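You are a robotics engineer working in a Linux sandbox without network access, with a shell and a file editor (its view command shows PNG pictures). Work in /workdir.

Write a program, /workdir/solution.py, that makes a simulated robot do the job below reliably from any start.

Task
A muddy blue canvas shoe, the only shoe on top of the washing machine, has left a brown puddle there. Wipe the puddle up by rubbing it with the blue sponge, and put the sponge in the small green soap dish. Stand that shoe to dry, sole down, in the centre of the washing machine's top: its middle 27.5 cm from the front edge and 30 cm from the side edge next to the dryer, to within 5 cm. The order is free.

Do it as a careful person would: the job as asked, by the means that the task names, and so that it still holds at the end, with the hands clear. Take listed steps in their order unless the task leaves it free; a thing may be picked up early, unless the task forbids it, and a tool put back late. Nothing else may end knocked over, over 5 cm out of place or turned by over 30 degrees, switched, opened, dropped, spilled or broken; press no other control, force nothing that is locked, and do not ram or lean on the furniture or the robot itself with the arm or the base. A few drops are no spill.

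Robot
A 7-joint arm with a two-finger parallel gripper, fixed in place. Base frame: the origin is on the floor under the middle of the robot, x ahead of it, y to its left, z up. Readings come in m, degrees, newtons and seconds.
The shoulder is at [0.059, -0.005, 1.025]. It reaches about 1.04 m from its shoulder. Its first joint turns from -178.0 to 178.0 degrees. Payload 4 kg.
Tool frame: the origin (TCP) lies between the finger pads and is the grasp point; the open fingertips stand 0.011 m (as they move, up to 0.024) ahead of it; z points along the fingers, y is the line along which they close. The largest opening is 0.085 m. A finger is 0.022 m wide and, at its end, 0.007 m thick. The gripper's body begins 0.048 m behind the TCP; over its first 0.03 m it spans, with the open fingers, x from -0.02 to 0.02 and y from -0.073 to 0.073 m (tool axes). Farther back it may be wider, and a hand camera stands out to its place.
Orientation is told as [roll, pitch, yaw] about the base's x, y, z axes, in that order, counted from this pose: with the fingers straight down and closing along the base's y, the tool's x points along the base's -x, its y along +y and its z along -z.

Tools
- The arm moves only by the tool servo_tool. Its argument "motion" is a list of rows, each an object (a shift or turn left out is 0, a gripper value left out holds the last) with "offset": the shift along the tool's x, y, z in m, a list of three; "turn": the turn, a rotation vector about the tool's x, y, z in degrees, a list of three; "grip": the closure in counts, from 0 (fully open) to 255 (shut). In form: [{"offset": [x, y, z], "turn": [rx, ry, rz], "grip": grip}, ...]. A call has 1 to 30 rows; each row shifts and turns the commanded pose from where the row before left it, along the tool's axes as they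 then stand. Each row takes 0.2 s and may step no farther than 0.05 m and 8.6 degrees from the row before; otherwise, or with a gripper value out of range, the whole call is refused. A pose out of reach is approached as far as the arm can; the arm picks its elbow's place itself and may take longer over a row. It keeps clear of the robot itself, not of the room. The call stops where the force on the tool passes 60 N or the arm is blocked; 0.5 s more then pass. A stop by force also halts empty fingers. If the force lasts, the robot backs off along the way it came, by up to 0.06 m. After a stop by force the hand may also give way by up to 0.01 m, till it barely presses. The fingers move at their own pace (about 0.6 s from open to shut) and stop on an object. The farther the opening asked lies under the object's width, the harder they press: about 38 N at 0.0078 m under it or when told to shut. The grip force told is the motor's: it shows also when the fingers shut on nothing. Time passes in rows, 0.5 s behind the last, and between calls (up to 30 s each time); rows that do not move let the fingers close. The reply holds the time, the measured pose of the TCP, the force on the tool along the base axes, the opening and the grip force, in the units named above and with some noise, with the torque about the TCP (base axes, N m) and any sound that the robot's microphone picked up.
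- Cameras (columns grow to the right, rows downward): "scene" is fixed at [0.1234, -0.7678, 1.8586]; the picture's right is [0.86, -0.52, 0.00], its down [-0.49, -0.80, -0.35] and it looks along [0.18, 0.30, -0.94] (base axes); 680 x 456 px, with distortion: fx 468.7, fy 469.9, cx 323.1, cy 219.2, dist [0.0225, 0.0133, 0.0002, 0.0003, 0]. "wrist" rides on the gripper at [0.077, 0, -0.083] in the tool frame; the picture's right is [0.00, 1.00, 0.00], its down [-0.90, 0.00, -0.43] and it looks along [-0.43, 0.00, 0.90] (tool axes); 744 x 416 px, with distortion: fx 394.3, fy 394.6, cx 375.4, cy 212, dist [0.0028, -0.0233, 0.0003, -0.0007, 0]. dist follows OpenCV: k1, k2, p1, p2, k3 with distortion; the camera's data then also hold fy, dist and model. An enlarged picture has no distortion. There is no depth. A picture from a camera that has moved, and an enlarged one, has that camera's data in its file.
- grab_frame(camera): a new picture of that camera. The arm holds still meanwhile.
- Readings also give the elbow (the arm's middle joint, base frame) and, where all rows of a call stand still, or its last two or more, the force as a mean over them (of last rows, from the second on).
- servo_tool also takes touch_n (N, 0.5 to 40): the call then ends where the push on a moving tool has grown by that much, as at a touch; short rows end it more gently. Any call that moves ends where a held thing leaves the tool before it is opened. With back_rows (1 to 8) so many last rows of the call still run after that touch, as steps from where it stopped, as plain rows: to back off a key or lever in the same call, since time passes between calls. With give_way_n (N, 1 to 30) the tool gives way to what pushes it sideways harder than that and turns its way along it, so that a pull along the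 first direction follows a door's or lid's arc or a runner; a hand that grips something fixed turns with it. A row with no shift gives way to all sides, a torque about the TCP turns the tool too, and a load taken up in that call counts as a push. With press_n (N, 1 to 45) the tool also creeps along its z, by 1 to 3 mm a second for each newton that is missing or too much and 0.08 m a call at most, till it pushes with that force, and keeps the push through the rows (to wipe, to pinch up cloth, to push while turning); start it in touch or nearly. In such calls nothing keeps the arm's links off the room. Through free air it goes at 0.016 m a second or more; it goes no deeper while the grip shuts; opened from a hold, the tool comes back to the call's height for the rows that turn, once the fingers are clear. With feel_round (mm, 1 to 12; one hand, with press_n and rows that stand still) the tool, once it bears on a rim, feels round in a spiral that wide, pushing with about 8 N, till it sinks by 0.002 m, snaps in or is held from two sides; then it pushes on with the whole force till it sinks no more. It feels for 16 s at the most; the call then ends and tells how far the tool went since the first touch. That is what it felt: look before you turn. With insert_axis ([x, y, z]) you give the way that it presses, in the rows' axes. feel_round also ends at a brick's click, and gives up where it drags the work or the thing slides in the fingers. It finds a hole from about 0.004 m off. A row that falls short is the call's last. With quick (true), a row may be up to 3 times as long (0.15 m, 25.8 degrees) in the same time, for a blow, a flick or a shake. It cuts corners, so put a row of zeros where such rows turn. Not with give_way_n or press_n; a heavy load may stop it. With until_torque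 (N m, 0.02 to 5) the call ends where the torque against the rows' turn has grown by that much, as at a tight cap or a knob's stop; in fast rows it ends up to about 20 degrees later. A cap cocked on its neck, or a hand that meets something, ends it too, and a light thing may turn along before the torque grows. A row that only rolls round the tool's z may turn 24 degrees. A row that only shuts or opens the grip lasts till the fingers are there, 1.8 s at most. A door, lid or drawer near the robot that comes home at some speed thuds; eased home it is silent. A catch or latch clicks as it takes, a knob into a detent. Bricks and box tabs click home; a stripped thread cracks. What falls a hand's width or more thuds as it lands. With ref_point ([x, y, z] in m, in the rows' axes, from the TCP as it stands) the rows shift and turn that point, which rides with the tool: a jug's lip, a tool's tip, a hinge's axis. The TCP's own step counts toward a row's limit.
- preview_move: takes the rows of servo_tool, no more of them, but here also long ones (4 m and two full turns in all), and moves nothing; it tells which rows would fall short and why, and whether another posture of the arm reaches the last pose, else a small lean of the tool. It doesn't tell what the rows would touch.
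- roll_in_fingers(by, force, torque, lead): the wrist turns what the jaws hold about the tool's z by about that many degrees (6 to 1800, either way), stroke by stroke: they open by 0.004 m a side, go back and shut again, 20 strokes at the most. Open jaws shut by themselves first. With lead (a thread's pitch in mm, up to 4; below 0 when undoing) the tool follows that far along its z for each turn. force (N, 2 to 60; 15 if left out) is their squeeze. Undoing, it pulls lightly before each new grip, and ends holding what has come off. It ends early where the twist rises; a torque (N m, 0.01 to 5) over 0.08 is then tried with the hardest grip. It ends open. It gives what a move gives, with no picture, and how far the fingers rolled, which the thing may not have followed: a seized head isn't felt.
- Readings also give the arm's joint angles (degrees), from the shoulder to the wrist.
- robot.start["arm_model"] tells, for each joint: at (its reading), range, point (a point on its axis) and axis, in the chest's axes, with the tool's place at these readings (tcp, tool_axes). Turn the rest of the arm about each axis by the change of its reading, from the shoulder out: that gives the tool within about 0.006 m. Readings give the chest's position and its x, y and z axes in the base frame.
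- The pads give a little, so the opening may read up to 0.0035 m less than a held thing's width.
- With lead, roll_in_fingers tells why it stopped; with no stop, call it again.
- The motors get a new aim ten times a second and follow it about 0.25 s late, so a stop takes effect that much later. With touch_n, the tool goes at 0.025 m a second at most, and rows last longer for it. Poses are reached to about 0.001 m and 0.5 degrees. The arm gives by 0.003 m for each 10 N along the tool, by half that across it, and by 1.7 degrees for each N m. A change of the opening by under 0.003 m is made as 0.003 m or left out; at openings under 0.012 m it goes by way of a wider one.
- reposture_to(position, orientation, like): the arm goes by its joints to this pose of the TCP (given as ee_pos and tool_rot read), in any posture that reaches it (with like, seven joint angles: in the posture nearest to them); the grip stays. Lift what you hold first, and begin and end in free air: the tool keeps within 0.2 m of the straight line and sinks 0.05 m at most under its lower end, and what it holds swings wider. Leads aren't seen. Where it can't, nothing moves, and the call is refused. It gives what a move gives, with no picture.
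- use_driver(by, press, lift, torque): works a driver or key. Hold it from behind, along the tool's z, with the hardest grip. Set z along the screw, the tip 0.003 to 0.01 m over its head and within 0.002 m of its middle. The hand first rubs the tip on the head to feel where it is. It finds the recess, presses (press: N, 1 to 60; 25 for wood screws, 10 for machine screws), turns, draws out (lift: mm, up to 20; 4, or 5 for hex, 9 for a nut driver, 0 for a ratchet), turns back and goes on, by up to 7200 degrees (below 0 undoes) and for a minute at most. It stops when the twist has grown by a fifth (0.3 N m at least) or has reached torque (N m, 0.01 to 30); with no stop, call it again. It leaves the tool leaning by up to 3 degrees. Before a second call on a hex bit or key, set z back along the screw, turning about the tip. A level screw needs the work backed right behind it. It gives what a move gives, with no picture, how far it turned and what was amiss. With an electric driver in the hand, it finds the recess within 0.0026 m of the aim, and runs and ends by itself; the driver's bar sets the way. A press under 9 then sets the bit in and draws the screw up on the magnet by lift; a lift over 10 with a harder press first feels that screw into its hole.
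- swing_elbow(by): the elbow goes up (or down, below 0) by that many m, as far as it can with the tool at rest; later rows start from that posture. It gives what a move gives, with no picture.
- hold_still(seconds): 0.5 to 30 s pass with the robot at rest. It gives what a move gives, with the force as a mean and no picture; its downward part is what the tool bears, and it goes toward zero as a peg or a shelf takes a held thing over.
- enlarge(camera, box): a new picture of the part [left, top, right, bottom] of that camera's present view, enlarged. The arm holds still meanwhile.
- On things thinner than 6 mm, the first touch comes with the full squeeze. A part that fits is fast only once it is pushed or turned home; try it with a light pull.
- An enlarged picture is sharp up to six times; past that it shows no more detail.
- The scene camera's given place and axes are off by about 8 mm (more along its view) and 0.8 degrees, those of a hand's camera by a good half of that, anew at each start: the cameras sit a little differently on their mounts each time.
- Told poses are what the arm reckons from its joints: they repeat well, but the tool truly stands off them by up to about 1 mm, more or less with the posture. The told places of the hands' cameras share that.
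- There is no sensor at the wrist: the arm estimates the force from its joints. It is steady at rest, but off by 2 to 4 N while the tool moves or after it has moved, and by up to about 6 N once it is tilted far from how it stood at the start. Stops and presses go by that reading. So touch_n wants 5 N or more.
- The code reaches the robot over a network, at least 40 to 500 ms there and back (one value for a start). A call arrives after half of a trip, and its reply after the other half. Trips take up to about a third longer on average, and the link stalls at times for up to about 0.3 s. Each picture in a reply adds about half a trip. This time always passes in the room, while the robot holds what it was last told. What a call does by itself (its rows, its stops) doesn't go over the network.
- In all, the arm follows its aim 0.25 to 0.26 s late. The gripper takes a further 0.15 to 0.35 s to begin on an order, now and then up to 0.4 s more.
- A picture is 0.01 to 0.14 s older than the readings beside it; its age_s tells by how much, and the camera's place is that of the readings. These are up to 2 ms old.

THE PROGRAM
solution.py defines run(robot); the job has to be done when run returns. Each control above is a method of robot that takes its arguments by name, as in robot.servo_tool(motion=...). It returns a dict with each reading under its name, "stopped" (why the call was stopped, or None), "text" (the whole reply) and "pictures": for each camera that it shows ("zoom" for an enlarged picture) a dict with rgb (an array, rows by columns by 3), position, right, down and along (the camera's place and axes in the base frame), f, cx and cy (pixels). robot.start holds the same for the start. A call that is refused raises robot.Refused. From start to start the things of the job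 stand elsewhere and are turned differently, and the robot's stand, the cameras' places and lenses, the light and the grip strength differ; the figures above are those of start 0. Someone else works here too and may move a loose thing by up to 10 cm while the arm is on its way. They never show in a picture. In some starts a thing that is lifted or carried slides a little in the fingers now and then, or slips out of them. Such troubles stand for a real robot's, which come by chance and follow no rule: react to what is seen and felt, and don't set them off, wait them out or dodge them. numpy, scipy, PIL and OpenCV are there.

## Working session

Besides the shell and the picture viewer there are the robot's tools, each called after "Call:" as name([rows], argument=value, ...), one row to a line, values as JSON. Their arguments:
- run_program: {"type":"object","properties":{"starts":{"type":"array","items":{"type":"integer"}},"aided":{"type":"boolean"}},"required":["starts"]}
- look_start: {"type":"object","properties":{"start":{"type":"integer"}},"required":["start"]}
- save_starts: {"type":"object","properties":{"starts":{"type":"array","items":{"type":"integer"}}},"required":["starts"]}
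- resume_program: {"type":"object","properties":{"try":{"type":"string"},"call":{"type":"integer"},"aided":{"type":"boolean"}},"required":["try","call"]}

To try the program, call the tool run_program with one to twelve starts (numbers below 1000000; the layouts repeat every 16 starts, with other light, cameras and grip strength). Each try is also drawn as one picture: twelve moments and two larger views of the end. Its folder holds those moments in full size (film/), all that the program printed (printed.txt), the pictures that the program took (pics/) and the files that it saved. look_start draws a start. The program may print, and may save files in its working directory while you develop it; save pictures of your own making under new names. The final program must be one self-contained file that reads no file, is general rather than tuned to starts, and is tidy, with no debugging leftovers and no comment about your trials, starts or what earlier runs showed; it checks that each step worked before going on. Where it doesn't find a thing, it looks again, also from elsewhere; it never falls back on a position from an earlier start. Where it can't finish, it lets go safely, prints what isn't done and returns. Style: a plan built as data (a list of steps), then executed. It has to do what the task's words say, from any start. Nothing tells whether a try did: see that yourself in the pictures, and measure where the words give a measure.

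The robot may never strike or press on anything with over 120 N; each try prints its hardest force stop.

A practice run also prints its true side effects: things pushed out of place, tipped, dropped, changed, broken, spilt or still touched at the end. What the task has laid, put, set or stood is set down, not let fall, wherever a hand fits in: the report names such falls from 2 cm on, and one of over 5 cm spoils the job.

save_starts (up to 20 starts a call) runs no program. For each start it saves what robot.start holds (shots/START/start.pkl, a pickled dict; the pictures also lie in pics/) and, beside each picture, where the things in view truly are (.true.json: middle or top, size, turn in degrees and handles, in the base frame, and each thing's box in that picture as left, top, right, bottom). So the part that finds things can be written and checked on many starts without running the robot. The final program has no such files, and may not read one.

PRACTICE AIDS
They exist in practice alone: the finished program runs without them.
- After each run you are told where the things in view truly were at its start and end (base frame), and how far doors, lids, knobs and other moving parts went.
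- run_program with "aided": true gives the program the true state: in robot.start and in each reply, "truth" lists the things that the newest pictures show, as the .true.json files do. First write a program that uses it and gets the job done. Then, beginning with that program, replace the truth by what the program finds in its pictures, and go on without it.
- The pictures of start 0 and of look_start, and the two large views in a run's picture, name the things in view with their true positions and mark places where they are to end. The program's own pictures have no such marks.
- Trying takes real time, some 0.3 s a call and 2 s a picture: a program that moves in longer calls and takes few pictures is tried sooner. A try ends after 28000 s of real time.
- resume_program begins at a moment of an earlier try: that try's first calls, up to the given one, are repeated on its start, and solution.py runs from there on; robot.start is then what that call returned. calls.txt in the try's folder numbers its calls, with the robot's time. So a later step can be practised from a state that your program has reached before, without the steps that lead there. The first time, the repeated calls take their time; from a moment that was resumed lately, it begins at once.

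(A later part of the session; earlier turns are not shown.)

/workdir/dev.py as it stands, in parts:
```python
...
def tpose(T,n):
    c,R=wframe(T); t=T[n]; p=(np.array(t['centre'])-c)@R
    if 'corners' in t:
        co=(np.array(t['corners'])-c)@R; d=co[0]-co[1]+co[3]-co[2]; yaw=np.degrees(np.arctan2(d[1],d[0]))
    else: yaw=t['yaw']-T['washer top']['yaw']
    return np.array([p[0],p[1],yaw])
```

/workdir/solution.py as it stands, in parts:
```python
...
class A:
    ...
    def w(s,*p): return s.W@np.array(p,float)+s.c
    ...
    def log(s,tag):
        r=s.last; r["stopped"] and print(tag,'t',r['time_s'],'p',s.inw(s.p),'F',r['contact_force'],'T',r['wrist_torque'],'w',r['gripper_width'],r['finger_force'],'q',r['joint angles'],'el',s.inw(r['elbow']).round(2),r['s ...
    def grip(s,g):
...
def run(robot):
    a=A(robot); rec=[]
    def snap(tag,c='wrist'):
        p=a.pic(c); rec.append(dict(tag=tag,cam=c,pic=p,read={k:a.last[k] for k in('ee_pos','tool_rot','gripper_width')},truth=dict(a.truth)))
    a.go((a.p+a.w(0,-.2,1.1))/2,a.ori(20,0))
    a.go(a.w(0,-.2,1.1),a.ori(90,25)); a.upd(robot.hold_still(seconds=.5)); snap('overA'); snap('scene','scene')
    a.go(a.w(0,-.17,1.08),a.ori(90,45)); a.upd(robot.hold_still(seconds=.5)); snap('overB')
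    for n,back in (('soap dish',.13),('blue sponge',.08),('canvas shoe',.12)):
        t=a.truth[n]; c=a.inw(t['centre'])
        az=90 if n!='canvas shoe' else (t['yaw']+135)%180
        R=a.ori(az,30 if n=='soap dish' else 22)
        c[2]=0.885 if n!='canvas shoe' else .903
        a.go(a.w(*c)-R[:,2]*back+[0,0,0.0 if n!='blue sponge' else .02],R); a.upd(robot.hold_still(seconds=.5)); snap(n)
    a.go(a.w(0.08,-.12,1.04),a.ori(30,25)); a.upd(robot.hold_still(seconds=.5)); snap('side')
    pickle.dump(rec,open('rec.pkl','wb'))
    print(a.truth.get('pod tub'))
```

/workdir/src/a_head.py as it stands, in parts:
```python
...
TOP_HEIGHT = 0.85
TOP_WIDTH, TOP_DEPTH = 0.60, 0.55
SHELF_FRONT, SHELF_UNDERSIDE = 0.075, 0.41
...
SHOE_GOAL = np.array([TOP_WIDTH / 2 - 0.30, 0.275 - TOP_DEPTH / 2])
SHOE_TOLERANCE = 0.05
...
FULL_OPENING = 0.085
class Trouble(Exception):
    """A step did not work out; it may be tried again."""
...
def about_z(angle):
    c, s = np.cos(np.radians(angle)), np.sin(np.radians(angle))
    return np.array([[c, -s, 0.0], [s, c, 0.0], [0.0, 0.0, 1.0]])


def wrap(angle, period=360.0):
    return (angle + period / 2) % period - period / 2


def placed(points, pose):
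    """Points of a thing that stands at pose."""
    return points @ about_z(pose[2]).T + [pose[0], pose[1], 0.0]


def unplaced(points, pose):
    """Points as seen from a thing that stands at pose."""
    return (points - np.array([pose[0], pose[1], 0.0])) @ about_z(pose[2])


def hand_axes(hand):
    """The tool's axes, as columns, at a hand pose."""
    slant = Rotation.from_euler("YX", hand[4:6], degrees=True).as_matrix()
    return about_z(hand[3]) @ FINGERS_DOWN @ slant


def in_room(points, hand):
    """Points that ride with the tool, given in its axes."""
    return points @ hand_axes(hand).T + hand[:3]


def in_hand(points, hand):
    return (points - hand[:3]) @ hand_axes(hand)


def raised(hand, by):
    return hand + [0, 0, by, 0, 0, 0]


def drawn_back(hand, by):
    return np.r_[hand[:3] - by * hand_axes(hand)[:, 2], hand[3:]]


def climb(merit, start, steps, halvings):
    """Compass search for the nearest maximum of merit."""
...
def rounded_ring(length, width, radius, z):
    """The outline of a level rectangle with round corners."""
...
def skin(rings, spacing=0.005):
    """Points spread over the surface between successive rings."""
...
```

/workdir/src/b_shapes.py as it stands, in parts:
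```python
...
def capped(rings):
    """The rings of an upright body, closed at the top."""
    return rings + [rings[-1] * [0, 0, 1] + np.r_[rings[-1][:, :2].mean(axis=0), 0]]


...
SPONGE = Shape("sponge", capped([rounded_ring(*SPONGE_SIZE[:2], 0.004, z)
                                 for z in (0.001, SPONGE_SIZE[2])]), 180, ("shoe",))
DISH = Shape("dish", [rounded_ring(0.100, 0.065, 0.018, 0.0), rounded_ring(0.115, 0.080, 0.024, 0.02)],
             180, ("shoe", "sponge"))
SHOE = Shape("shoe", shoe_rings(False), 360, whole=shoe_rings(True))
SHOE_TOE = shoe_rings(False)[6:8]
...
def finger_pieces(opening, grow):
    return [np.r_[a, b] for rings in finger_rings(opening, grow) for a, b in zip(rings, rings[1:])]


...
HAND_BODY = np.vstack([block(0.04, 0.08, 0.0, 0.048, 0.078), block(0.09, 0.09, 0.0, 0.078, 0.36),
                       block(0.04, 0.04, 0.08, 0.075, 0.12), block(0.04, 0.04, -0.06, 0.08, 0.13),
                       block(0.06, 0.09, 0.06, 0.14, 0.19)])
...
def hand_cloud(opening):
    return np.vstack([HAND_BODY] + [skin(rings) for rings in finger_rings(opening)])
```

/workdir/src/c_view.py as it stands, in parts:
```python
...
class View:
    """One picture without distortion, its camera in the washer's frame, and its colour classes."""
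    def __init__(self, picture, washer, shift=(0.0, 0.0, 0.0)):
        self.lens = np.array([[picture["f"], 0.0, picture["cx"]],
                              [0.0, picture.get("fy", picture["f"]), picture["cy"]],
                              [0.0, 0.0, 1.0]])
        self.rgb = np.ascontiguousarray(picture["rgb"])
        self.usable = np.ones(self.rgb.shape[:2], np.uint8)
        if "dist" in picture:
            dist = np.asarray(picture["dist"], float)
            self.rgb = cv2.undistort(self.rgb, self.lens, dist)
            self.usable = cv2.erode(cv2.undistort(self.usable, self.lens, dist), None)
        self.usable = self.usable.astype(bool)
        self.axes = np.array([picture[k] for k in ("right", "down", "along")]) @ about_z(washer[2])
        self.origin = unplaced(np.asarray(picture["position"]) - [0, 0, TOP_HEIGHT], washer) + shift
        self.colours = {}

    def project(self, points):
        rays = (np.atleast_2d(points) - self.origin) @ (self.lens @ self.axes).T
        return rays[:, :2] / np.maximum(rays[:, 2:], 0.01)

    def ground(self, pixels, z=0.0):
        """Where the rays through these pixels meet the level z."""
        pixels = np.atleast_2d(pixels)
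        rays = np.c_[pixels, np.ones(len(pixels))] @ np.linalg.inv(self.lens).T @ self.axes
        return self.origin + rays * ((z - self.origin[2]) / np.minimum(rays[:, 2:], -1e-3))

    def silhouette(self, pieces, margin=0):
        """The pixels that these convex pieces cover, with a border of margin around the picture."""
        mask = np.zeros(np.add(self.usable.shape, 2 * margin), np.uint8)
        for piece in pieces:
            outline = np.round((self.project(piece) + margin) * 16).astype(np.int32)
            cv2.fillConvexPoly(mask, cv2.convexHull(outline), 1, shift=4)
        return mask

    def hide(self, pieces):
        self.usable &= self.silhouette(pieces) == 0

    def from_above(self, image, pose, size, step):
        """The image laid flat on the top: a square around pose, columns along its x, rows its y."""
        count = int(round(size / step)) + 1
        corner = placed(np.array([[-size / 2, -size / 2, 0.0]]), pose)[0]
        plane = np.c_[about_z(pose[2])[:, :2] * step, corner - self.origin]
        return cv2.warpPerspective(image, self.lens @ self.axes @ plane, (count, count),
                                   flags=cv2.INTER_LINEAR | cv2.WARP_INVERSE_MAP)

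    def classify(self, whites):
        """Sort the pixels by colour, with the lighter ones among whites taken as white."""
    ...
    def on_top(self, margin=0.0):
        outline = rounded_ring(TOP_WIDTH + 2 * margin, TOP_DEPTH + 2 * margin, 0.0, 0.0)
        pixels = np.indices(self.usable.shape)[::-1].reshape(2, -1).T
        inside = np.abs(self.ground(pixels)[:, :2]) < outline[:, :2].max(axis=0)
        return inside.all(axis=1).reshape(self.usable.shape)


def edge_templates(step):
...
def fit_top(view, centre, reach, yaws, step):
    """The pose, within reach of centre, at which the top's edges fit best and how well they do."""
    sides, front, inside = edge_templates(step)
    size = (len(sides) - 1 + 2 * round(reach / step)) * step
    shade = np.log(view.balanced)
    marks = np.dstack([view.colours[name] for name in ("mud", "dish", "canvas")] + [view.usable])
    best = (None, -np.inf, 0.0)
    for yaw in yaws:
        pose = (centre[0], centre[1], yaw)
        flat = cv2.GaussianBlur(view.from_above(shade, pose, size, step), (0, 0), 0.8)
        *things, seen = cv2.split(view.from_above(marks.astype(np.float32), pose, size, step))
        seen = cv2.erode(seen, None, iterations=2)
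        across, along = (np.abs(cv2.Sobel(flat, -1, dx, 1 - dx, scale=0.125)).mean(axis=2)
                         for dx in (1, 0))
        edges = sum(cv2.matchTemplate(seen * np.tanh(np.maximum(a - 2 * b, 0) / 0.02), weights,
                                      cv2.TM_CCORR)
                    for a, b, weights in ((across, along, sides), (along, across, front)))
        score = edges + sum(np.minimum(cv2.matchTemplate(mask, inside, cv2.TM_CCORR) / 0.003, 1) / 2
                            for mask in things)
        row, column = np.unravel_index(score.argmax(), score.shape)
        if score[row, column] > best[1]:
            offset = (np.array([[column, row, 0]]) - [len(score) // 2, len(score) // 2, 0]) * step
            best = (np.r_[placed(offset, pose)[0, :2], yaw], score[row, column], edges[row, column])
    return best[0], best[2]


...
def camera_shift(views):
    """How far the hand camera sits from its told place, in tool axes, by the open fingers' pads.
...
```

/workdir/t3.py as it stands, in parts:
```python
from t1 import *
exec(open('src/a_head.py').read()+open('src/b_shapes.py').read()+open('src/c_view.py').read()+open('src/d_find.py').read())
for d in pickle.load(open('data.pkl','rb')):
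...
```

Call:
save_starts(starts=[20,21,22,23,24,25,26,27,28,29,30,31,32,33,34,35,36,37,38,39])

```text
shots/20: start.pkl, pics/000_scene.true.json, pics/000_wrist.true.json
shots/21: start.pkl, pics/000_scene.true.json, pics/000_wrist.true.json
shots/22: start.pkl, pics/000_scene.true.json, pics/000_wrist.true.json
shots/23: start.pkl, pics/000_scene.true.json, pics/000_wrist.true.json
shots/24: start.pkl, pics/000_scene.true.json, pics/000_wrist.true.json
shots/25: start.pkl, pics/000_scene.true.json, pics/000_wrist.true.json
shots/26: start.pkl, pics/000_scene.true.json, pics/000_wrist.true.json
shots/27: start.pkl, pics/000_scene.true.json, pics/000_wrist.true.json
shots/28: start.pkl, pics/000_scene.true.json, pics/000_wrist.true.json
shots/29: start.pkl, pics/000_scene.true.json, pics/000_wrist.true.json
shots/30: start.pkl, pics/000_scene.true.json, pics/000_wrist.true.json
shots/31: start.pkl, pics/000_scene.true.json, pics/000_wrist.true.json
shots/32: start.pkl, pics/000_scene.true.json, pics/000_wrist.true.json
shots/33: start.pkl, pics/000_scene.true.json, pics/000_wrist.true.json
shots/34: start.pkl, pics/000_scene.true.json, pics/000_wrist.true.json
shots/35: start.pkl, pics/000_scene.true.json, pics/000_wrist.true.json
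shots/36: start.pkl, pics/000_scene.true.json, pics/000_wrist.true.json
shots/37: start.pkl, pics/000_scene.true.json, pics/000_wrist.true.json
shots/38: start.pkl, pics/000_scene.true.json, pics/000_wrist.true.json
shots/39: start.pkl, pics/000_scene.true.json, pics/000_wrist.true.json
```

Call:
save_starts(starts=[40,41,42,43,44,45,46,47,48,49,50,51,52,53,54,55,56,57,58,59])

```text
shots/40: start.pkl, pics/000_scene.true.json, pics/000_wrist.true.json
shots/41: start.pkl, pics/000_scene.true.json, pics/000_wrist.true.json
shots/42: start.pkl, pics/000_scene.true.json, pics/000_wrist.true.json
shots/43: start.pkl, pics/000_scene.true.json, pics/000_wrist.true.json
shots/44: start.pkl, pics/000_scene.true.json, pics/000_wrist.true.json
shots/45: start.pkl, pics/000_scene.true.json, pics/000_wrist.true.json
shots/46: start.pkl, pics/000_scene.true.json, pics/000_wrist.true.json
shots/47: start.pkl, pics/000_scene.true.json, pics/000_wrist.true.json
shots/48: start.pkl, pics/000_scene.true.json, pics/000_wrist.true.json
shots/49: start.pkl, pics/000_scene.true.json, pics/000_wrist.true.json
shots/50: start.pkl, pics/000_scene.true.json, pics/000_wrist.true.json
shots/51: start.pkl, pics/000_scene.true.json, pics/000_wrist.true.json
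shots/52: start.pkl, pics/000_scene.true.json, pics/000_wrist.true.json
shots/53: start.pkl, pics/000_scene.true.json, pics/000_wrist.true.json
shots/54: start.pkl, pics/000_scene.true.json, pics/000_wrist.true.json
shots/55: start.pkl, pics/000_scene.true.json, pics/000_wrist.true.json
shots/56: start.pkl, pics/000_scene.true.json, pics/000_wrist.true.json
shots/57: start.pkl, pics/000_scene.true.json, pics/000_wrist.true.json
shots/58: start.pkl, pics/000_scene.true.json, pics/000_wrist.true.json
shots/59: start.pkl, pics/000_scene.true.json, pics/000_wrist.true.json
```

Call:
save_starts(starts=[60,61,62,63,64,65,66,67,68,69,70,71,72,73,74,75,76,77,78,79])

```text
shots/60: start.pkl, pics/000_scene.true.json, pics/000_wrist.true.json
shots/61: start.pkl, pics/000_scene.true.json, pics/000_wrist.true.json
shots/62: start.pkl, pics/000_scene.true.json, pics/000_wrist.true.json
shots/63: start.pkl, pics/000_scene.true.json, pics/000_wrist.true.json
shots/64: start.pkl, pics/000_scene.true.json, pics/000_wrist.true.json
shots/65: start.pkl, pics/000_scene.true.json, pics/000_wrist.true.json
shots/66: start.pkl, pics/000_scene.true.json, pics/000_wrist.true.json
shots/67: start.pkl, pics/000_scene.true.json, pics/000_wrist.true.json
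shots/68: start.pkl, pics/000_scene.true.json, pics/000_wrist.true.json
shots/69: start.pkl, pics/000_scene.true.json, pics/000_wrist.true.json
shots/70: start.pkl, pics/000_scene.true.json, pics/000_wrist.true.json
shots/71: start.pkl, pics/000_scene.true.json, pics/000_wrist.true.json
shots/72: start.pkl, pics/000_scene.true.json, pics/000_wrist.true.json
shots/73: start.pkl, pics/000_scene.true.json, pics/000_wrist.true.json
shots/74: start.pkl, pics/000_scene.true.json, pics/000_wrist.true.json
shots/75: start.pkl, pics/000_scene.true.json, pics/000_wrist.true.json
shots/76: start.pkl, pics/000_scene.true.json, pics/000_wrist.true.json
shots/77: start.pkl, pics/000_scene.true.json, pics/000_wrist.true.json
shots/78: start.pkl, pics/000_scene.true.json, pics/000_wrist.true.json
shots/79: start.pkl, pics/000_scene.true.json, pics/000_wrist.true.json
```

```bash
cd /workdir; python3 - <<'E'
s=open('src/a_head.py').read()
s=s.replace('''slant = Rotation.from_euler("YX", hand[4:6], degrees=True).as_matrix()''','''slant = Rotation.from_euler("XY", [hand[5], hand[4]], degrees=True).as_matrix()''')
open('src/a_head.py','w').write(s)
s=open('src/c_view.py').read()
s=s.replace('''        row, column = np.unravel_index(score.argmax(), score.shape)
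        if score[row, column] > best[1]:
            offset = (np.array([[column, row, 0]]) - [len(score) // 2, len(score) // 2, 0]) * step
            best = (np.r_[placed(offset, pose)[0, :2], yaw], score[row, column], edges[row, column])
    return best[0], best[2]
''','''        y, x = (np.indices(score.shape) - len(score) // 2) * step
        base = unplaced(np.zeros(3), pose)
        score[base[1] - y > -abs(base[0] - x)] = -10
        at = np.unravel_index(score.argmax(), score.shape)
        if score[at] > best[1]:
            best = (np.r_[placed(np.array([x[at], y[at], 0]), pose)[:2], yaw], score[at], edges[at])
    return best[0], best[2]
''')
s=s.replace('''"""The pose, within reach of centre, at which the top's edges fit best and how well they do."""''','''"""The best pose near centre for a top that faces the robot, and how well its edges fit."""''')
s=s.replace('''        outline = rounded_ring(TOP_WIDTH + 2 * margin, TOP_DEPTH + 2 * margin, 0.0, 0.0)
        pixels = np.indices(self.usable.shape)[::-1].reshape(2, -1).T
        inside = np.abs(self.ground(pixels)[:, :2]) < outline[:, :2].max(axis=0)
        return inside.all(axis=1).reshape(self.usable.shape)
''','''        """The pixels that look at the washer's top."""
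        return (abs(self.floor_plan) < [TOP_WIDTH / 2 + margin, TOP_DEPTH / 2 + margin]).all(axis=2)
''')
s=s.replace('''        self.colours = {}

''','''        pixels = np.indices(self.usable.shape)[::-1].reshape(2, -1).T
        self.floor_plan = self.ground(pixels)[:, :2].reshape(*self.usable.shape, 2)
        self.balanced, self.colours = None, {}

''')
open('src/c_view.py','w').write(s)
E
cat > src/d_find.py <<'E'


class Evidence:
    """What one picture says about one thing that stands at height z."""

    def __init__(self, view, shape, z=0.0):
        self.view, self.shape, self.z = view, shape, z
        own = view.colours[shape.name]
        hidden = np.any([~view.usable] + [view.colours[name] for name in shape.hidden_by], axis=0)
        self.votes = np.where(own, 1.0, np.where(hidden, 0.0, -1.0)).astype(np.float32)
        count, labels = cv2.connectedComponents(own.astype(np.uint8))
        telling = view.colours["canvas" if shape is SHOE else shape.name] & view.on_top(0.04)
        sizes = np.bincount(labels[telling], minlength=count + 1)[1:]
        self.blob = (labels == 1 + sizes.argmax()) & (sizes.max() > 60)

    def merit(self, pose, z=None):
        inside = self.view.silhouette(self.shape.at(pose, self.z if z is None else z))
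        return cv2.mean(self.votes, inside)[0] * cv2.countNonZero(inside)

    def compare(self, pose):
        """How well a pose overlaps what shows, and how large a share of the thing is judged."""
        pieces = self.shape.at(pose, self.z)
        inside = self.view.silhouette(pieces).astype(bool)
        union = (self.blob | inside & (self.votes != 0)).sum()
        whole = max(self.view.silhouette(pieces, 400).sum(), 1)
        share = (self.blob | inside & self.view.usable).sum() / whole
        return (inside & (self.votes > 0)).sum() / max(union, 1), share

    def rules_out(self, pose):
        overlap, share = self.compare(pose)
        return overlap < 0.68 and share > 0.25

    def best_pose(self, guess=None):
        """The pose that matches the picture, if enough of the thing shows; else None."""
        if not self.blob.any():
            return None
        pixels = np.argwhere(self.blob)[:, ::-1]
        points = self.view.ground(pixels, self.z + 0.6 * self.shape.height)[:, :2]
        long_axis = np.linalg.eigh(np.cov(points.T))[1][:, 1]
        yaw = np.degrees(np.arctan2(long_axis[1], long_axis[0]))
        starts = [np.r_[points.mean(axis=0), yaw + turn] for turn in (0, self.shape.period / 2)]
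        if guess is not None:
            starts.append(guess)
        fits = [climb(self.merit, start, [0.016, 0.016, 16], 4) for start in starts]
        pose, _ = max(fits, key=lambda fit: fit[1] + self.blue_toe(fit[0]))
        pose, _ = climb(self.merit, pose, [0.001, 0.001, 1], 3)
        overlap, share = self.compare(pose)
        return pose if overlap > 0.78 and share > 0.65 else None

    def blue_toe(self, pose):
        """The shoe's toe is blue all over and its heel is open, which tells its ends apart."""
        if self.shape is not SHOE:
            return 0
        toe = self.view.silhouette([placed(SHOE_TOE, pose)]).astype(bool) & self.view.usable
        return 2 * (toe & self.view.colours["canvas"]).sum() - toe.sum()


def patches(view, mask, least_area):
    """Points on the top, 2 mm apart, of the patches in mask that are no smaller than least_area."""
    step, size = 0.002, 0.64
    flat = view.from_above(mask.astype(np.float32), (0, 0, 0), size, step) > 0.5
    _, labels, stats, _ = cv2.connectedComponentsWithStats(flat.astype(np.uint8))
    large = flat & (stats[labels, cv2.CC_STAT_AREA] * step ** 2 >= least_area)
    return np.argwhere(large)[:, ::-1] * step - size / 2


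def muddy(view):
    """The pixels of thick mud, and those of thin smears: browner than any shadow is."""
    shade = np.log(cv2.GaussianBlur(view.balanced, (0, 0), 1.5))
    brown = shade[..., 0] - shade[..., 2] + 0.3 * np.minimum(shade[..., 1], 0)
    plain = (view.usable & view.on_top(-0.005) & (abs(brown) < 0.1)).astype(np.float32)
    around = cv2.blur(brown * plain, (121, 121)) / np.maximum(cv2.blur(plain, (121, 121)), 1e-3)
    return view.colours["mud"] | (brown - around > 0.06)


def tub_cloud(pods):
    """Points on the white tub, from the places of the pods that lie in it."""
    around = (pods[:, None] + rounded_ring(0.05, 0.05, 0.005, 0.0)[:, :2]).reshape(-1, 2)
    outline = cv2.convexHull(around.astype(np.float32))[:, 0]
    return skin(capped([np.c_[outline, np.full(len(outline), z)] for z in (0.0, 0.05)]))
E
sed -i 's/^SHOE_TOE = .*/SHOE_TOE = np.vstack(shoe_rings(False)[6:8])/' src/b_shapes.py
cat > src/e_arm.py <<'E'


# ----------------------------------------------------------------------------------------- arm

class Arm:
    """The robot, moved and read in the washer's frame."""

    def __init__(self, robot):
        self.robot, self.reading = robot, robot.start
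        self.washer = np.zeros(3)
        self.camera_shift = np.zeros(3)
        model = robot.start["arm_model"]
        chain = np.array([model["point"][i] for i in (1, 3, 5)] + [model["tcp"]])
        self.upper_arm, self.forearm, self.hand_length = np.linalg.norm(np.diff(chain, axis=0), axis=1)
        self.shoulder_in_base = chain[0] + robot.start["chest position"]

    def from_base(self, point):
        return unplaced(np.asarray(point) - [0, 0, TOP_HEIGHT], self.washer)

    @property
    def opening(self):
        return round(min(max(self.reading["gripper_width"], 0.0), FULL_OPENING), 3)

    @property
    def hand(self):
        turned = Rotation.from_euler("xyz", self.reading["tool_rot"], degrees=True).as_matrix()
        level = about_z(-self.washer[2]) @ turned @ about_z(180)
        heading, lean, dip = Rotation.from_matrix(level).as_euler("ZXY", degrees=True)
        position = self.from_base(self.reading["ee_pos"])
        return np.r_[position, self.unwound(heading, position), -dip, lean]

    def bearing(self, position):
        x, y = position[:2] - self.from_base(self.shoulder_in_base)[:2]
        return np.degrees(np.arctan2(y, x))

    def unwound(self, heading, position):
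        """The heading within half a turn of the arm's own, where the last joint has its range."""
        return self.bearing(position) + wrap(heading - self.bearing(position))

    def strain(self, hand):
        """0 where the arm holds this pose with ease and clear of the shelf; else 1 and more is bad."""
        fingers = hand_axes(hand)[:, 2]
        span = hand[:3] - self.hand_length * fingers - self.from_base(self.shoulder_in_base)
        distance, level = np.linalg.norm(span), np.hypot(span[0], span[1])
        cosine = (distance ** 2 + self.forearm ** 2 - self.upper_arm ** 2) / (2 * distance * self.forearm)
        forearm_slope = np.arctan2(span[2], level) - np.arccos(np.clip(cosine, -1, 1))
        wrist_bend = np.degrees(forearm_slope - np.arctan2(fingers[2], fingers[:2] @ span[:2] / level))
        body = in_room(HAND_BODY, hand)
        shelf = np.hypot(np.maximum(SHELF_FRONT - body[:, 1], 0),
                         np.maximum(SHELF_UNDERSIDE - body[:, 2], 0)).min()
        excesses = [(distance - (self.upper_arm + self.forearm - 0.022)) / 0.012,
                    (0.30 - distance) / 0.03, (18 - wrist_bend) / 10, (0.035 - shelf) / 0.02]
        return sum(max(excess, 0.0) for excess in excesses)

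    def call(self, tool, **arguments):
        reply = getattr(self.robot, tool)(**arguments)
        if "ee_pos" in reply:
            self.reading = reply
        return reply

    def follow(self, waypoints, step=0.035, start=None, **options):
        """Go through hand poses, easing in and out of each; returns why it stopped early, or None."""
        poses = [self.hand if start is None else start]
        for target in waypoints:
            way = target - poses[-1]
            size = max(np.linalg.norm(way[:3]) / step, np.linalg.norm(way[3:]) / min(200 * step, 6.0))
            shares = np.linspace(0, 1, int(1.34 * size) + 2)[1:]
            poses.extend(poses[-1] + np.outer((shares + shares ** 2 * (3 - 2 * shares) * 2) / 3, way))
        rows = []
        for before, after in zip(poses, poses[1:]):
            axes = hand_axes(before)
            turn = Rotation.from_matrix(axes.T @ hand_axes(after)).as_rotvec(degrees=True)
            rows.append({"offset": ((after[:3] - before[:3]) @ axes).tolist(), "turn": turn.tolist()})
        for part in np.array_split(np.arange(len(rows)), (len(rows) + 29) // 30):
            stopped = self.call("servo_tool", motion=[rows[i] for i in part], **options)["stopped"]
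            if stopped:
                return stopped
        return None

    def go(self, waypoints, step=0.035, **options):
        """Go through hand poses in free air and make sure of the arrival."""
        stopped = self.follow(waypoints, step, **options)
        if stopped:
            raise Trouble(f"the arm was stopped: {stopped}")
        if np.linalg.norm(self.hand[:3] - waypoints[-1][:3]) > 0.015:
            raise Trouble("the arm fell short of its aim")

    def open_to(self, opening):
        self.call("servo_tool", motion=[{"grip": round(255 * (1 - opening / FULL_OPENING))}])

    def picture(self, camera):
        return self.call("grab_frame", camera=camera)["pictures"][camera]

    def wrist_view(self, picture, hiding=()):
        """The view of a wrist picture just taken, without the fingers and the pieces in hiding."""
        hand = self.hand
        view = View(picture, self.washer, hand_axes(hand) @ self.camera_shift)
        view.hide([in_room(piece, hand) for piece in finger_pieces(self.opening, 0.002) + list(hiding)])
        return view.classify(view.on_top())


class Load:
    """A thing in the fingers, from where it was (pose, height z) while the hand was at hand."""

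    def __init__(self, shape, hand, pose, z):
        level = np.r_[hand[:5], 0.0]
        self.shape, self.tilt, self.yaw = shape, hand[4], pose[2] - hand[3]
        self.base = in_hand(np.array([pose[0], pose[1], z]), level)
        self.cloud = in_hand(placed(shape.cloud, pose) + [0, 0, z], level)
        self.pieces = [in_hand(piece, level) for piece in shape.at(pose, z)]

    def hand_for(self, place, z, heading, dip=0.0, lean=0.0):
        """The hand pose that has the load over place with its lowest point at z."""
        hand = np.array([0.0, 0.0, 0.0, heading, self.tilt + dip, lean])
        hand[:2] = place[:2] - in_room(self.base, hand)[:2]
        hand[2] = z - in_room(self.cloud, hand)[:, 2].min()
        return hand

    def pose_at(self, hand):
        """The load's pose and the height of its base."""
        x, y, z = in_room(self.base, hand)
        return np.array([x, y, hand[3] + self.yaw]), z
E
cat > src/f_job.py <<'E'


# ----------------------------------------------------------------------------------------- job

LOOKOUTS = np.array([[0.0, -0.20, 0.25, 90, 25, 0], [0.0, -0.15, 0.24, 90, 48, 0],
                     [0.13, -0.17, 0.23, 90, 35, 0], [-0.13, -0.17, 0.23, 90, 35, 0]])
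SHELF_BOARD = np.array([[x, y, SHELF_UNDERSIDE + 0.03] for x in (-0.5, 0.8) for y in (SHELF_FRONT, 0.6)])
DISH_FLOOR = 0.005
SPONGE_OPENING, SPONGE_SQUEEZE, SPONGE_PRESS = 0.074, 0.043, 0.008
SHOE_WAIST, SHOE_GRIP_HEIGHT, SHOE_LIFT = -0.012, 0.054, 0.016


def shortfall(gap, wanted):
    return max(wanted - gap, 0.0) / wanted


class Job:
    """What is known about the washer's top, and the actions that change it."""

    def __init__(self, robot):
        self.arm = Arm(robot)
        self.scene_washer = None
        self.washer_found = False
        self.poses = {SPONGE: None, DISH: None, SHOE: None}
        self.pods = np.empty((0, 2))
        self.puddle = None
        self.stain = None
        self.load = None
        self.reviewed = False

    # Looking.

    def look(self, camera="wrist"):
        """Take a picture and bring the things' poses up to date; a thing that has gone is forgotten."""
        picture = self.arm.picture(camera)
        if camera == "wrist":
            view = self.arm.wrist_view(picture, self.load_outline())
        else:
            view = View(picture, self.scene_washer)
            view.hide([SHELF_BOARD])
            view.classify(view.on_top())
        for shape, known in self.poses.items():
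            if self.holds(shape):
                continue
            evidence = Evidence(view, shape, self.standing_height(shape))
            pose = evidence.best_pose(known)
            if pose is not None or (camera == "wrist" and known is not None and evidence.rules_out(known)):
                self.poses[shape] = pose
        pods = view.colours["pods"] & view.on_top(0.03)
        if pods.sum() > 100:
            self.pods = np.vstack([self.pods, view.ground(np.argwhere(pods)[::20, ::-1], 0.025)[:, :2]])
        return view

    def load_outline(self):
        """Pieces, in tool axes, that surely cover the load in a picture."""
        if self.load is None:
            return []
        centre = self.load.cloud.mean(axis=0)
        return [centre + 1.2 * (piece - centre) for piece in self.load.pieces]

    def standing_height(self, shape):
        sponge, dish = self.poses[SPONGE], self.poses[DISH]
        if shape is not SPONGE or sponge is None or dish is None:
            return 0.0
        return DISH_FLOOR if np.linalg.norm(sponge[:2] - dish[:2]) < 0.05 else 0.0

    def require(self, *shapes):
        """Look for those of these things whose pose is not known, from one place after another."""
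        def missing():
            return [shape.name for shape in shapes if self.poses[shape] is None]

        for lookout in LOOKOUTS:
            if missing():
                self.travel(lookout)
                self.look()
            if missing():
                self.look("scene")
        if missing():
            raise Trouble("not found: " + ", ".join(missing()))

    # Keeping clear.

    def obstacles(self, *ignored):
        """A tree of points on everything that stands on the top."""
        clouds = [placed(shape.cloud, pose) + [0, 0, self.standing_height(shape)]
                  for shape, pose in self.poses.items()
                  if pose is not None and shape not in ignored and not self.holds(shape)]
        if len(self.pods):
            clouds.append(tub_cloud(self.pods))
        return cKDTree(np.vstack(clouds + [[0.0, 0.0, -1.0]]))

    def gap(self, obstacles, hand, opening, with_load=True):
        """The distance, up to 0.03, of the hand and its load from the obstacles."""
        cloud = hand_cloud(opening)
        if self.load is not None and with_load:
            cloud = np.vstack([cloud, self.load.cloud])
        points = in_room(cloud, hand)
        return nearest(obstacles, points[points[:, 2] < 0.13], 0.03)

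    def travel(self, target, step=0.035):
        """Go to a hand pose by the lowest way that is clear."""
        start, obstacles, opening = self.arm.hand, self.obstacles(), self.arm.opening
        wanted = 0.012 if self.load else 0.02

        def risk(hand):
            return self.arm.strain(hand) + 2 * shortfall(self.gap(obstacles, hand, opening), wanted)

        def route_risk(route):
            total = 0.0
            for a, b in zip([start] + route, route):
                count = int(max(np.linalg.norm(b[:3] - a[:3]) / 0.012, np.linalg.norm(b[3:] - a[3:]) / 5))
                total += sum(risk(hand) ** 2 for hand in np.linspace(a, b, count + 2)[1:])
            return total

        routes = [(0.0, [target])]
        for rise in (0.0, 0.02, 0.04, 0.07, 0.11):
            level = max(start[2], target[2]) + rise
            up, over = (np.r_[hand[:2], level, hand[3:]] for hand in (start, target))
            front = (up + over) / 2 - [0, 0.08, 0, 0, 0, 0]
            routes += [(0.2 + 15 * rise, [up, over, target]), (0.4 + 15 * rise, [up, front, over, target])]
        best, least = None, np.inf
        for effort, route in routes:
            if effort < least and (cost := effort + route_risk(route)) < least:
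                best, least = route, cost
        self.arm.go(best, step)

    # Taking and leaving.

    def holds(self, shape):
        return self.load is not None and self.load.shape is shape

    def grasp_for(self, shape):
        """The best hand pose at which to shut the fingers on a thing, and the risk that it bears."""
        pose, obstacles = self.poses[shape], self.obstacles(shape)
        opening = SPONGE_OPENING if shape is SPONGE else FULL_OPENING
        heights = (0.034, 0.042, 0.048) if shape is SPONGE else (SHOE_GRIP_HEIGHT,)
        options = []
        for turn, tilt, lean, z in product((0, 180), (10, 15, 20, 25, 30, 35), (0, -7, 7, -14, 14), heights):
            hand = np.array([pose[0], pose[1], z, self.arm.unwound(pose[2] + turn, pose), tilt, lean])
            if shape is SHOE:
                hand[:2] = placed(np.array([SHOE_WAIST, 0, 0]), pose)[:2]
            else:
                hand[:2] -= 0.015 * hand_axes(hand)[:2, 2]
            twist = abs(hand[3] - self.arm.bearing(pose))
            effort = abs(tilt - 20) / 60 + abs(lean) / 25 + 60 * (z - heights[0]) + max(twist - 80, 0) / 30
            options.append((effort, hand))
        best, least = None, np.inf
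        for effort, hand in sorted(options, key=lambda option: option[0]):
            if effort >= least:
                break
            way_in = np.linspace(hand, self.hover(shape, hand), 6)
            risk = (2 * max(map(self.arm.strain, way_in))
                    + 2 * shortfall(min(self.gap(obstacles, h, opening) for h in way_in[:4]), 0.005))
            if effort + risk < least:
                best, least = (hand, risk), effort + risk
        return best

    @staticmethod
    def hover(shape, grasp):
        """Where the hand stands to see a thing whole before it goes in."""
        return raised(drawn_back(grasp, 0.08), 0.025) if shape is SPONGE else drawn_back(grasp, 0.12)

    def reach_for(self, shape, others):
        """Bring the open fingers round a thing, looking on the way that all is still in its place."""
        for _ in range(5):
            self.require(shape, *others)
            hover = self.hover(shape, self.grasp_for(shape)[0])
            self.travel(hover)
            self.arm.open_to(SPONGE_OPENING if shape is SPONGE else FULL_OPENING)
            self.look()
            if any(self.poses[thing] is None for thing in (shape, *others)):
                continue
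            grasp, risk = self.grasp_for(shape)
            change = self.hover(shape, grasp) - hover
            if np.linalg.norm(change[:3]) > 0.025 or abs(change[3]) > 12:
                continue
            if risk > 2.5:
                raise Trouble(f"there is no room to take the {shape.name}")
            hover = self.hover(shape, grasp)
            if self.go_in(shape, [(hover + grasp) / 2, grasp]):
                return grasp
            self.arm.follow([hover], 0.02)
            self.poses[shape] = None
        raise Trouble(f"the {shape.name} could not be reached")

    def go_in(self, shape, stations):
        for station in stations:
            if self.arm.follow([station], 0.008, touch_n=9):
                return False
            view = self.arm.wrist_view(self.arm.picture("wrist"))
            if Evidence(view, shape, self.standing_height(shape)).rules_out(self.poses[shape]):
                return False
        return True

    def check_load(self):
        """Make sure that the load is still in the fingers; the sponge's seat in them is measured."""
        shape = self.load.shape
        if shape is SHOE:
            held = self.arm.opening > 0.015 and self.arm.reading["finger_force"] > 4
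        else:
            held = self.measure_sponge()
        if not held:
            self.load, self.poses[shape] = None, None
            self.arm.open_to(FULL_OPENING)
            self.arm.follow([drawn_back(self.arm.hand, 0.1)], 0.02)
            raise Trouble(f"the {shape.name} is not in the fingers")

    def measure_sponge(self):
        """Fit the sponge's far end, which the grip leaves in shape; False if it is not there."""
        picture, hand = self.arm.picture("wrist"), self.arm.hand
        view = self.arm.wrist_view(picture)
        tips = view.project(in_room(np.array([0.03, 0.0, 0.0]), hand))[0, 1]
        view.usable[int(tips):] = False
        evidence = Evidence(view.classify(view.on_top()), SPONGE)
        pose, z = self.load.pose_at(hand)
        fit, _ = climb(lambda p: evidence.merit(p[:3], p[3]), np.r_[pose, z], [0.004, 0.004, 4, 0.004], 5)
        evidence.z = fit[3]
        self.measured = (fit - np.r_[pose, z], evidence.compare(fit[:3])[0])
        if evidence.compare(fit[:3])[0] < 0.75 or abs(fit[3] - z) > 0.02:
            return False
        self.load = Load(SPONGE, hand, fit[:3], fit[3])
        return True

    def release(self, opening):
        """Open the fingers where the load stands, draw back and look at it."""
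        shape, hand = self.load.shape, self.arm.hand
        self.poses[shape], _ = self.load.pose_at(hand)
        self.load = None
        self.arm.open_to(opening)
        self.arm.go([drawn_back(hand, 0.03), self.hover(shape, hand)], 0.015)
        self.poses[shape], expected = None, self.poses[shape]
        self.look()

    def let_go(self):
        """Set down whatever is held, on a free spot, and leave the fingers open."""
        if self.load is not None:
            hand, obstacles = self.arm.hand, self.obstacles()
            pose, _ = self.load.pose_at(hand)
            spots = [self.load.hand_for(np.array(xy), 0.0, hand[3]) for xy in
                     product(np.arange(-0.21, 0.22, 0.03), np.arange(-0.14, 0.05, 0.03))]
            spot = min(spots, key=lambda h: np.linalg.norm(h[:2] - hand[:2]) + self.arm.strain(h)
                       + shortfall(self.gap(obstacles, h, FULL_OPENING), 0.015))
            self.travel(raised(spot, 0.02), 0.015)
            self.arm.follow([spot], 0.005, touch_n=8)
            self.release(FULL_OPENING)

    # The washer and its things.

    def find_washer(self):
        """Find the top in the scene picture, then set the hand camera right and refine it with that."""
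        arm = self.arm
        self.scene_washer = find_washer(arm.picture("scene"))
        if self.scene_washer is None:
            arm.washer, hand = np.zeros(3), arm.hand
            arm.go([placed_about_base(hand, -25)])
            raise Trouble("the washer's top does not show in the scene picture")
        arm.washer = self.scene_washer
        arm.open_to(FULL_OPENING)
        pictures, views = [], []
        for lookout in LOOKOUTS[1::-1]:
            arm.go([lookout])
            arm.call("hold_still", seconds=0.5)
            pictures.append(arm.picture("wrist"))
            view = View(pictures[-1], arm.washer)
            views.append((view.classify(view.on_top()), arm.hand, arm.reading["gripper_width"]))
        shift = camera_shift(views)
        if shift is None:
            raise Trouble("the fingers do not show clearly in the hand camera")
        arm.camera_shift = shift
        washer = find_washer(pictures[-1], about_z(arm.washer[2]) @ hand_axes(arm.hand) @ shift, arm.washer)
        if washer is None:
            raise Trouble("the washer's edges do not show in the hand camera")
        arm.washer, self.washer_found = washer, True

    def find_things(self):
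        for lookout in LOOKOUTS:
            self.travel(lookout)
            self.look("scene")
            view = self.look()
            mud = patches(view, view.colours["mud"] & view.on_top(-0.003), 1e-4)
            if len(mud):
                self.puddle = self.stain = mud
                break
        else:
            raise Trouble("not found: puddle")
        self.require(SPONGE, DISH, SHOE)

    # The sponge.

    def take_sponge(self):
        self.reach_for(SPONGE, [SHOE])
        self.arm.open_to(SPONGE_SQUEEZE)
        hand = self.arm.hand
        self.load = Load(SPONGE, hand, self.poses[SPONGE], self.standing_height(SPONGE) - 0.004)
        self.arm.follow([np.r_[hand[:2], hand[2] + 0.02, hand[3:5], 0.0]], 0.01)
        self.check_load()

    def strokes(self, load, heading):
        """Hand poses that rub the load over the stain lane by lane, and the share that they miss."""
        obstacles = self.obstacles(SPONGE)
        stain = unplaced(np.c_[self.stain, np.zeros(len(self.stain))], (0, 0, heading + load.yaw))[:, :2]
        middle, half = (stain.max(axis=0) + stain.min(axis=0)) / 2, np.ptp(stain, axis=0) / 2
        stroke, spread = max(half[0] - 0.012, 0.03), max(half[1] - 0.014, 0.006)
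        cloud = np.vstack([hand_cloud(SPONGE_SQUEEZE), load.cloud])

        def hand_at(along, across):
            place = placed(np.array([middle[0] + along, middle[1] + across, 0]), (0, 0, heading + load.yaw))
            hand = load.hand_for(place, -SPONGE_PRESS, heading)
            return raised(hand, max(0.004 - in_room(hand_cloud(SPONGE_SQUEEZE), hand)[:, 2].min(), 0))

        def is_free(across):
            hands = [hand_at(along, across) for along in np.linspace(-stroke, stroke, 5)]
            return all(nearest(obstacles, in_room(cloud, hand), 0.01) > 0.004
                       and self.arm.strain(hand) < 1 for hand in hands)

        free = [across for across in np.linspace(-spread, spread, 13) if is_free(across)]
        if not free:
            return [], 1.0
        lanes = np.linspace(min(free), max(free), int((max(free) - min(free)) / 0.016) + 2)
        lanes = [min(free, key=lambda across: abs(across - lane)) for lane in lanes]
        missed = (abs(stain[:, 1, None] - middle[1] - lanes).min(axis=1) > 0.026).mean()
        return [hand_at(end * stroke, lane) for lane in lanes for end in (1, -1, 1)], missed

    def best_strokes(self, load):
        headings = [90 - wrap(load.yaw, 180) + turn for turn in (0, -20, 20, -45, 45, -70)]
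        best = ([], 1.0)
        for heading in headings:
            option = self.strokes(load, heading)
            if option[1] < best[1]:
                best = option
            if best[1] == 0:
                break
        return best

    def wipe(self):
        self.require(SHOE, DISH)
        path, _ = self.best_strokes(self.load)
        if not path:
            raise Trouble("there is no room to wipe")
        self.travel(raised(path[0], SPONGE_PRESS + 0.015), 0.02)
        self.check_load()
        self.arm.follow(path[:1], 0.005, touch_n=14)
        stopped = self.arm.follow(path[1:] + path[-2::-1], 0.016, start=path[0])
        self.arm.follow([raised(self.arm.hand, 0.03)], 0.01)
        self.check_load()
        if stopped:
            raise Trouble(f"the arm was stopped: {stopped}")
        self.inspect_puddle()

    def inspect_puddle(self):
        """Look at where the puddle was, from either side if need be, and note what is left of it."""
        centre, unseen, left = self.puddle.mean(axis=0), self.puddle, np.empty((0, 2))
        tilt = self.load.tilt if self.load else 25
        for side in (-0.13, 0.13, -0.17):
            self.travel(np.array([centre[0] + side, centre[1] - 0.05, 0.15, 90, tilt, 0]), 0.025)
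            view = self.look()
            things = [piece for shape, pose in self.poses.items() if pose is not None
                      and not self.holds(shape) for piece in [placed(shape.cloud, pose)]]
            covered = cv2.dilate(view.silhouette(things), None, iterations=5).astype(bool)
            clear = view.usable & view.on_top(-0.005) & ~covered & (view.rgb.min(axis=2) < 250)
            found = patches(view, muddy(view) & clear, 1.5e-5)
            if len(found):
                left = np.vstack([left, found[cKDTree(self.puddle).query(found)[0] < 0.06]])
            unseen = unseen[cKDTree(patches(view, clear, 0)).query(unseen)[0] > 0.0015]
            if len(unseen) < 0.02 * len(self.puddle):
                self.stain = left
                return
        self.stain = np.vstack([left, unseen])

    def dish_approach(self):
        """The hand pose that lays the sponge in the dish, slanted no more than the reach asks."""
        dish, obstacles = self.poses[DISH], self.obstacles(DISH)

        def cost(hand):
            slant = abs(hand[4] - self.load.tilt) / 20 + abs(hand[5]) / 25
            twist = max(abs(hand[3] - self.arm.bearing(dish)) - 80, 0) / 30
            strain = max(self.arm.strain(raised(hand, rise)) for rise in (0, 0.04))
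            return slant + twist + 2 * strain + 2 * shortfall(self.gap(obstacles, hand, 0.07), 0.008)

        return min((self.load.hand_for(dish, DISH_FLOOR, self.arm.unwound(dish[2] + turn - self.load.yaw, dish),
                                       dip, lean)
                    for turn, dip, lean in product((0, 180), (0, -5, 5, 10), range(-20, 21, 5))), key=cost)

    def stow_sponge(self):
        for _ in range(4):
            self.require(DISH, SHOE)
            lookout = self.dish_lookout(self.dish_approach())
            self.travel(lookout, 0.02)
            self.check_load()
            self.poses[DISH], expected = None, self.poses[DISH]
            self.look()
            if self.poses[DISH] is None or np.linalg.norm(self.poses[DISH][:2] - expected[:2]) > 0.03:
                continue
            aim = self.dish_approach()
            self.travel(raised(aim, 0.03), 0.015)
            self.check_load()
            self.look()
            if self.poses[DISH] is None:
                continue
            aim = self.dish_approach()
            self.arm.go([raised(aim, 0.022)], 0.01)
            self.arm.follow([aim], 0.005, touch_n=8)
            self.release(0.068)
            self.require(SPONGE, DISH)
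            return
        raise Trouble("the dish could not be reached")

    def dish_lookout(self, aim):
        """A hand pose short of the dish from which it shows beyond the held sponge."""
        dish, obstacles = self.poses[DISH], self.obstacles()
        options = []
        for heading, (ahead, aside) in product((90, 70, 110), ((0.01, 0.115), (0.01, -0.115))):
            spot = placed(np.array([-ahead - 0.03, aside, 0]), (dish[0], dish[1], heading))
            options.append(np.array([spot[0], spot[1], 0.10, heading, self.load.tilt, 0]))
        return min(options, key=lambda hand: self.arm.strain(hand) + abs(hand[3] - 90) / 100
                   + 2 * shortfall(self.gap(obstacles, hand, self.arm.opening), 0.015)
                   + np.linalg.norm(hand[:2] - self.arm.hand[:2]))

    # The shoe.

    def shoe_place(self, places, turns, room, hand_at):
        """The best of these places and turns for the shoe, as (x, y, effort), that leaves room."""
        obstacles, yaw = self.obstacles(SHOE), self.poses[SHOE][2]
        low = SHOE.cloud[SHOE.cloud[:, 2] < 0.04]
        options = sorted((effort + abs(turn) / 40, x, y, yaw + turn) for x, y, effort in places for turn in turns)
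        best, least = None, np.inf
        for effort, *pose in options:
            if effort >= least:
                break
            points = placed(low, pose)
            if (abs(points[:, :2]) > [TOP_WIDTH / 2 - 0.012, TOP_DEPTH / 2 - 0.012]).any():
                continue
            gap = nearest(obstacles, points, 0.03)
            if gap < 0.006 or not room(pose):
                continue
            hand = hand_at(np.array(pose))
            cost = (effort + 3 * shortfall(gap, 0.02) + 3 * self.arm.strain(hand)
                    + 2 * shortfall(self.gap(obstacles, hand, FULL_OPENING, False), 0.008)
                    + max(abs(hand[3] - self.arm.bearing(hand)) - 100, 0) / 15)
            if cost < least:
                best, least = hand, cost
        if best is None:
            raise Trouble("there is no room for the shoe")
        return best

    def move_shoe(self, places, turns, room=lambda pose: True):
        """Take the shoe by its waist, carry it low and stand it in the best of these places."""
        grasp = self.reach_for(SHOE, [SPONGE, DISH] if self.poses[SPONGE] is not None else [DISH])
        load = Load(SHOE, grasp, self.poses[SHOE], 0.0)
        try:
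            aim = self.shoe_place(places, turns, room, lambda pose: load.hand_for(pose, 0.0, pose[2] - load.yaw))
        except Trouble:
            self.arm.follow([self.hover(SHOE, grasp)], 0.02)
            raise
        self.arm.open_to(0.0)
        rise = self.arm.hand[2] - grasp[2]
        self.load = Load(SHOE, raised(grasp, rise), self.poses[SHOE], 0.0)
        self.arm.follow([np.r_[grasp[:2], grasp[2] + rise + SHOE_LIFT, grasp[3:5], 0.0]], 0.005, start=grasp)
        self.check_load()
        self.travel(raised(aim, rise + SHOE_LIFT), 0.015)
        self.check_load()
        self.arm.follow([raised(aim, rise - 0.003)], 0.004, touch_n=9)
        self.release(FULL_OPENING)
        self.require(SHOE)

    def centre_shoe(self):
        grid = np.arange(-0.04, 0.0401, 0.005)
        places = [(SHOE_GOAL[0] + x, SHOE_GOAL[1] + y, (np.hypot(x, y) / 0.02) ** 2)
                  for x, y in product(grid, grid) if np.hypot(x, y) < SHOE_TOLERANCE - 0.008]
        self.move_shoe(places, range(-90, 91, 10))

    def move_shoe_aside(self):
        here = self.poses[SHOE]
        spots = np.vstack([np.c_[self.stain, np.zeros(len(self.stain))],
                           placed(SPONGE.cloud, self.poses[SPONGE])])
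        work = cKDTree(spots[:, :2])
        places = [(x, y, np.hypot(x - here[0], y - here[1]) / 0.05)
                  for x, y in product(np.arange(-0.24, 0.241, 0.015), np.arange(-0.135, 0.1, 0.015))]
        self.move_shoe(places, (0, -15, 15, -30, 30),
                       lambda pose: nearest(work, placed(SHOE.cloud[::5], pose)[:, :2], 0.05) > 0.035)

    def review(self):
        """Draw back and find everything afresh."""
        self.poses = dict.fromkeys(self.poses)
        self.travel(LOOKOUTS[1])
        self.look()
        self.require(SPONGE, DISH, SHOE)
        self.travel(LOOKOUTS[0])
        self.reviewed = True

    # What holds.

    def knows_things(self):
        return self.stain is not None

    def is_wiped(self):
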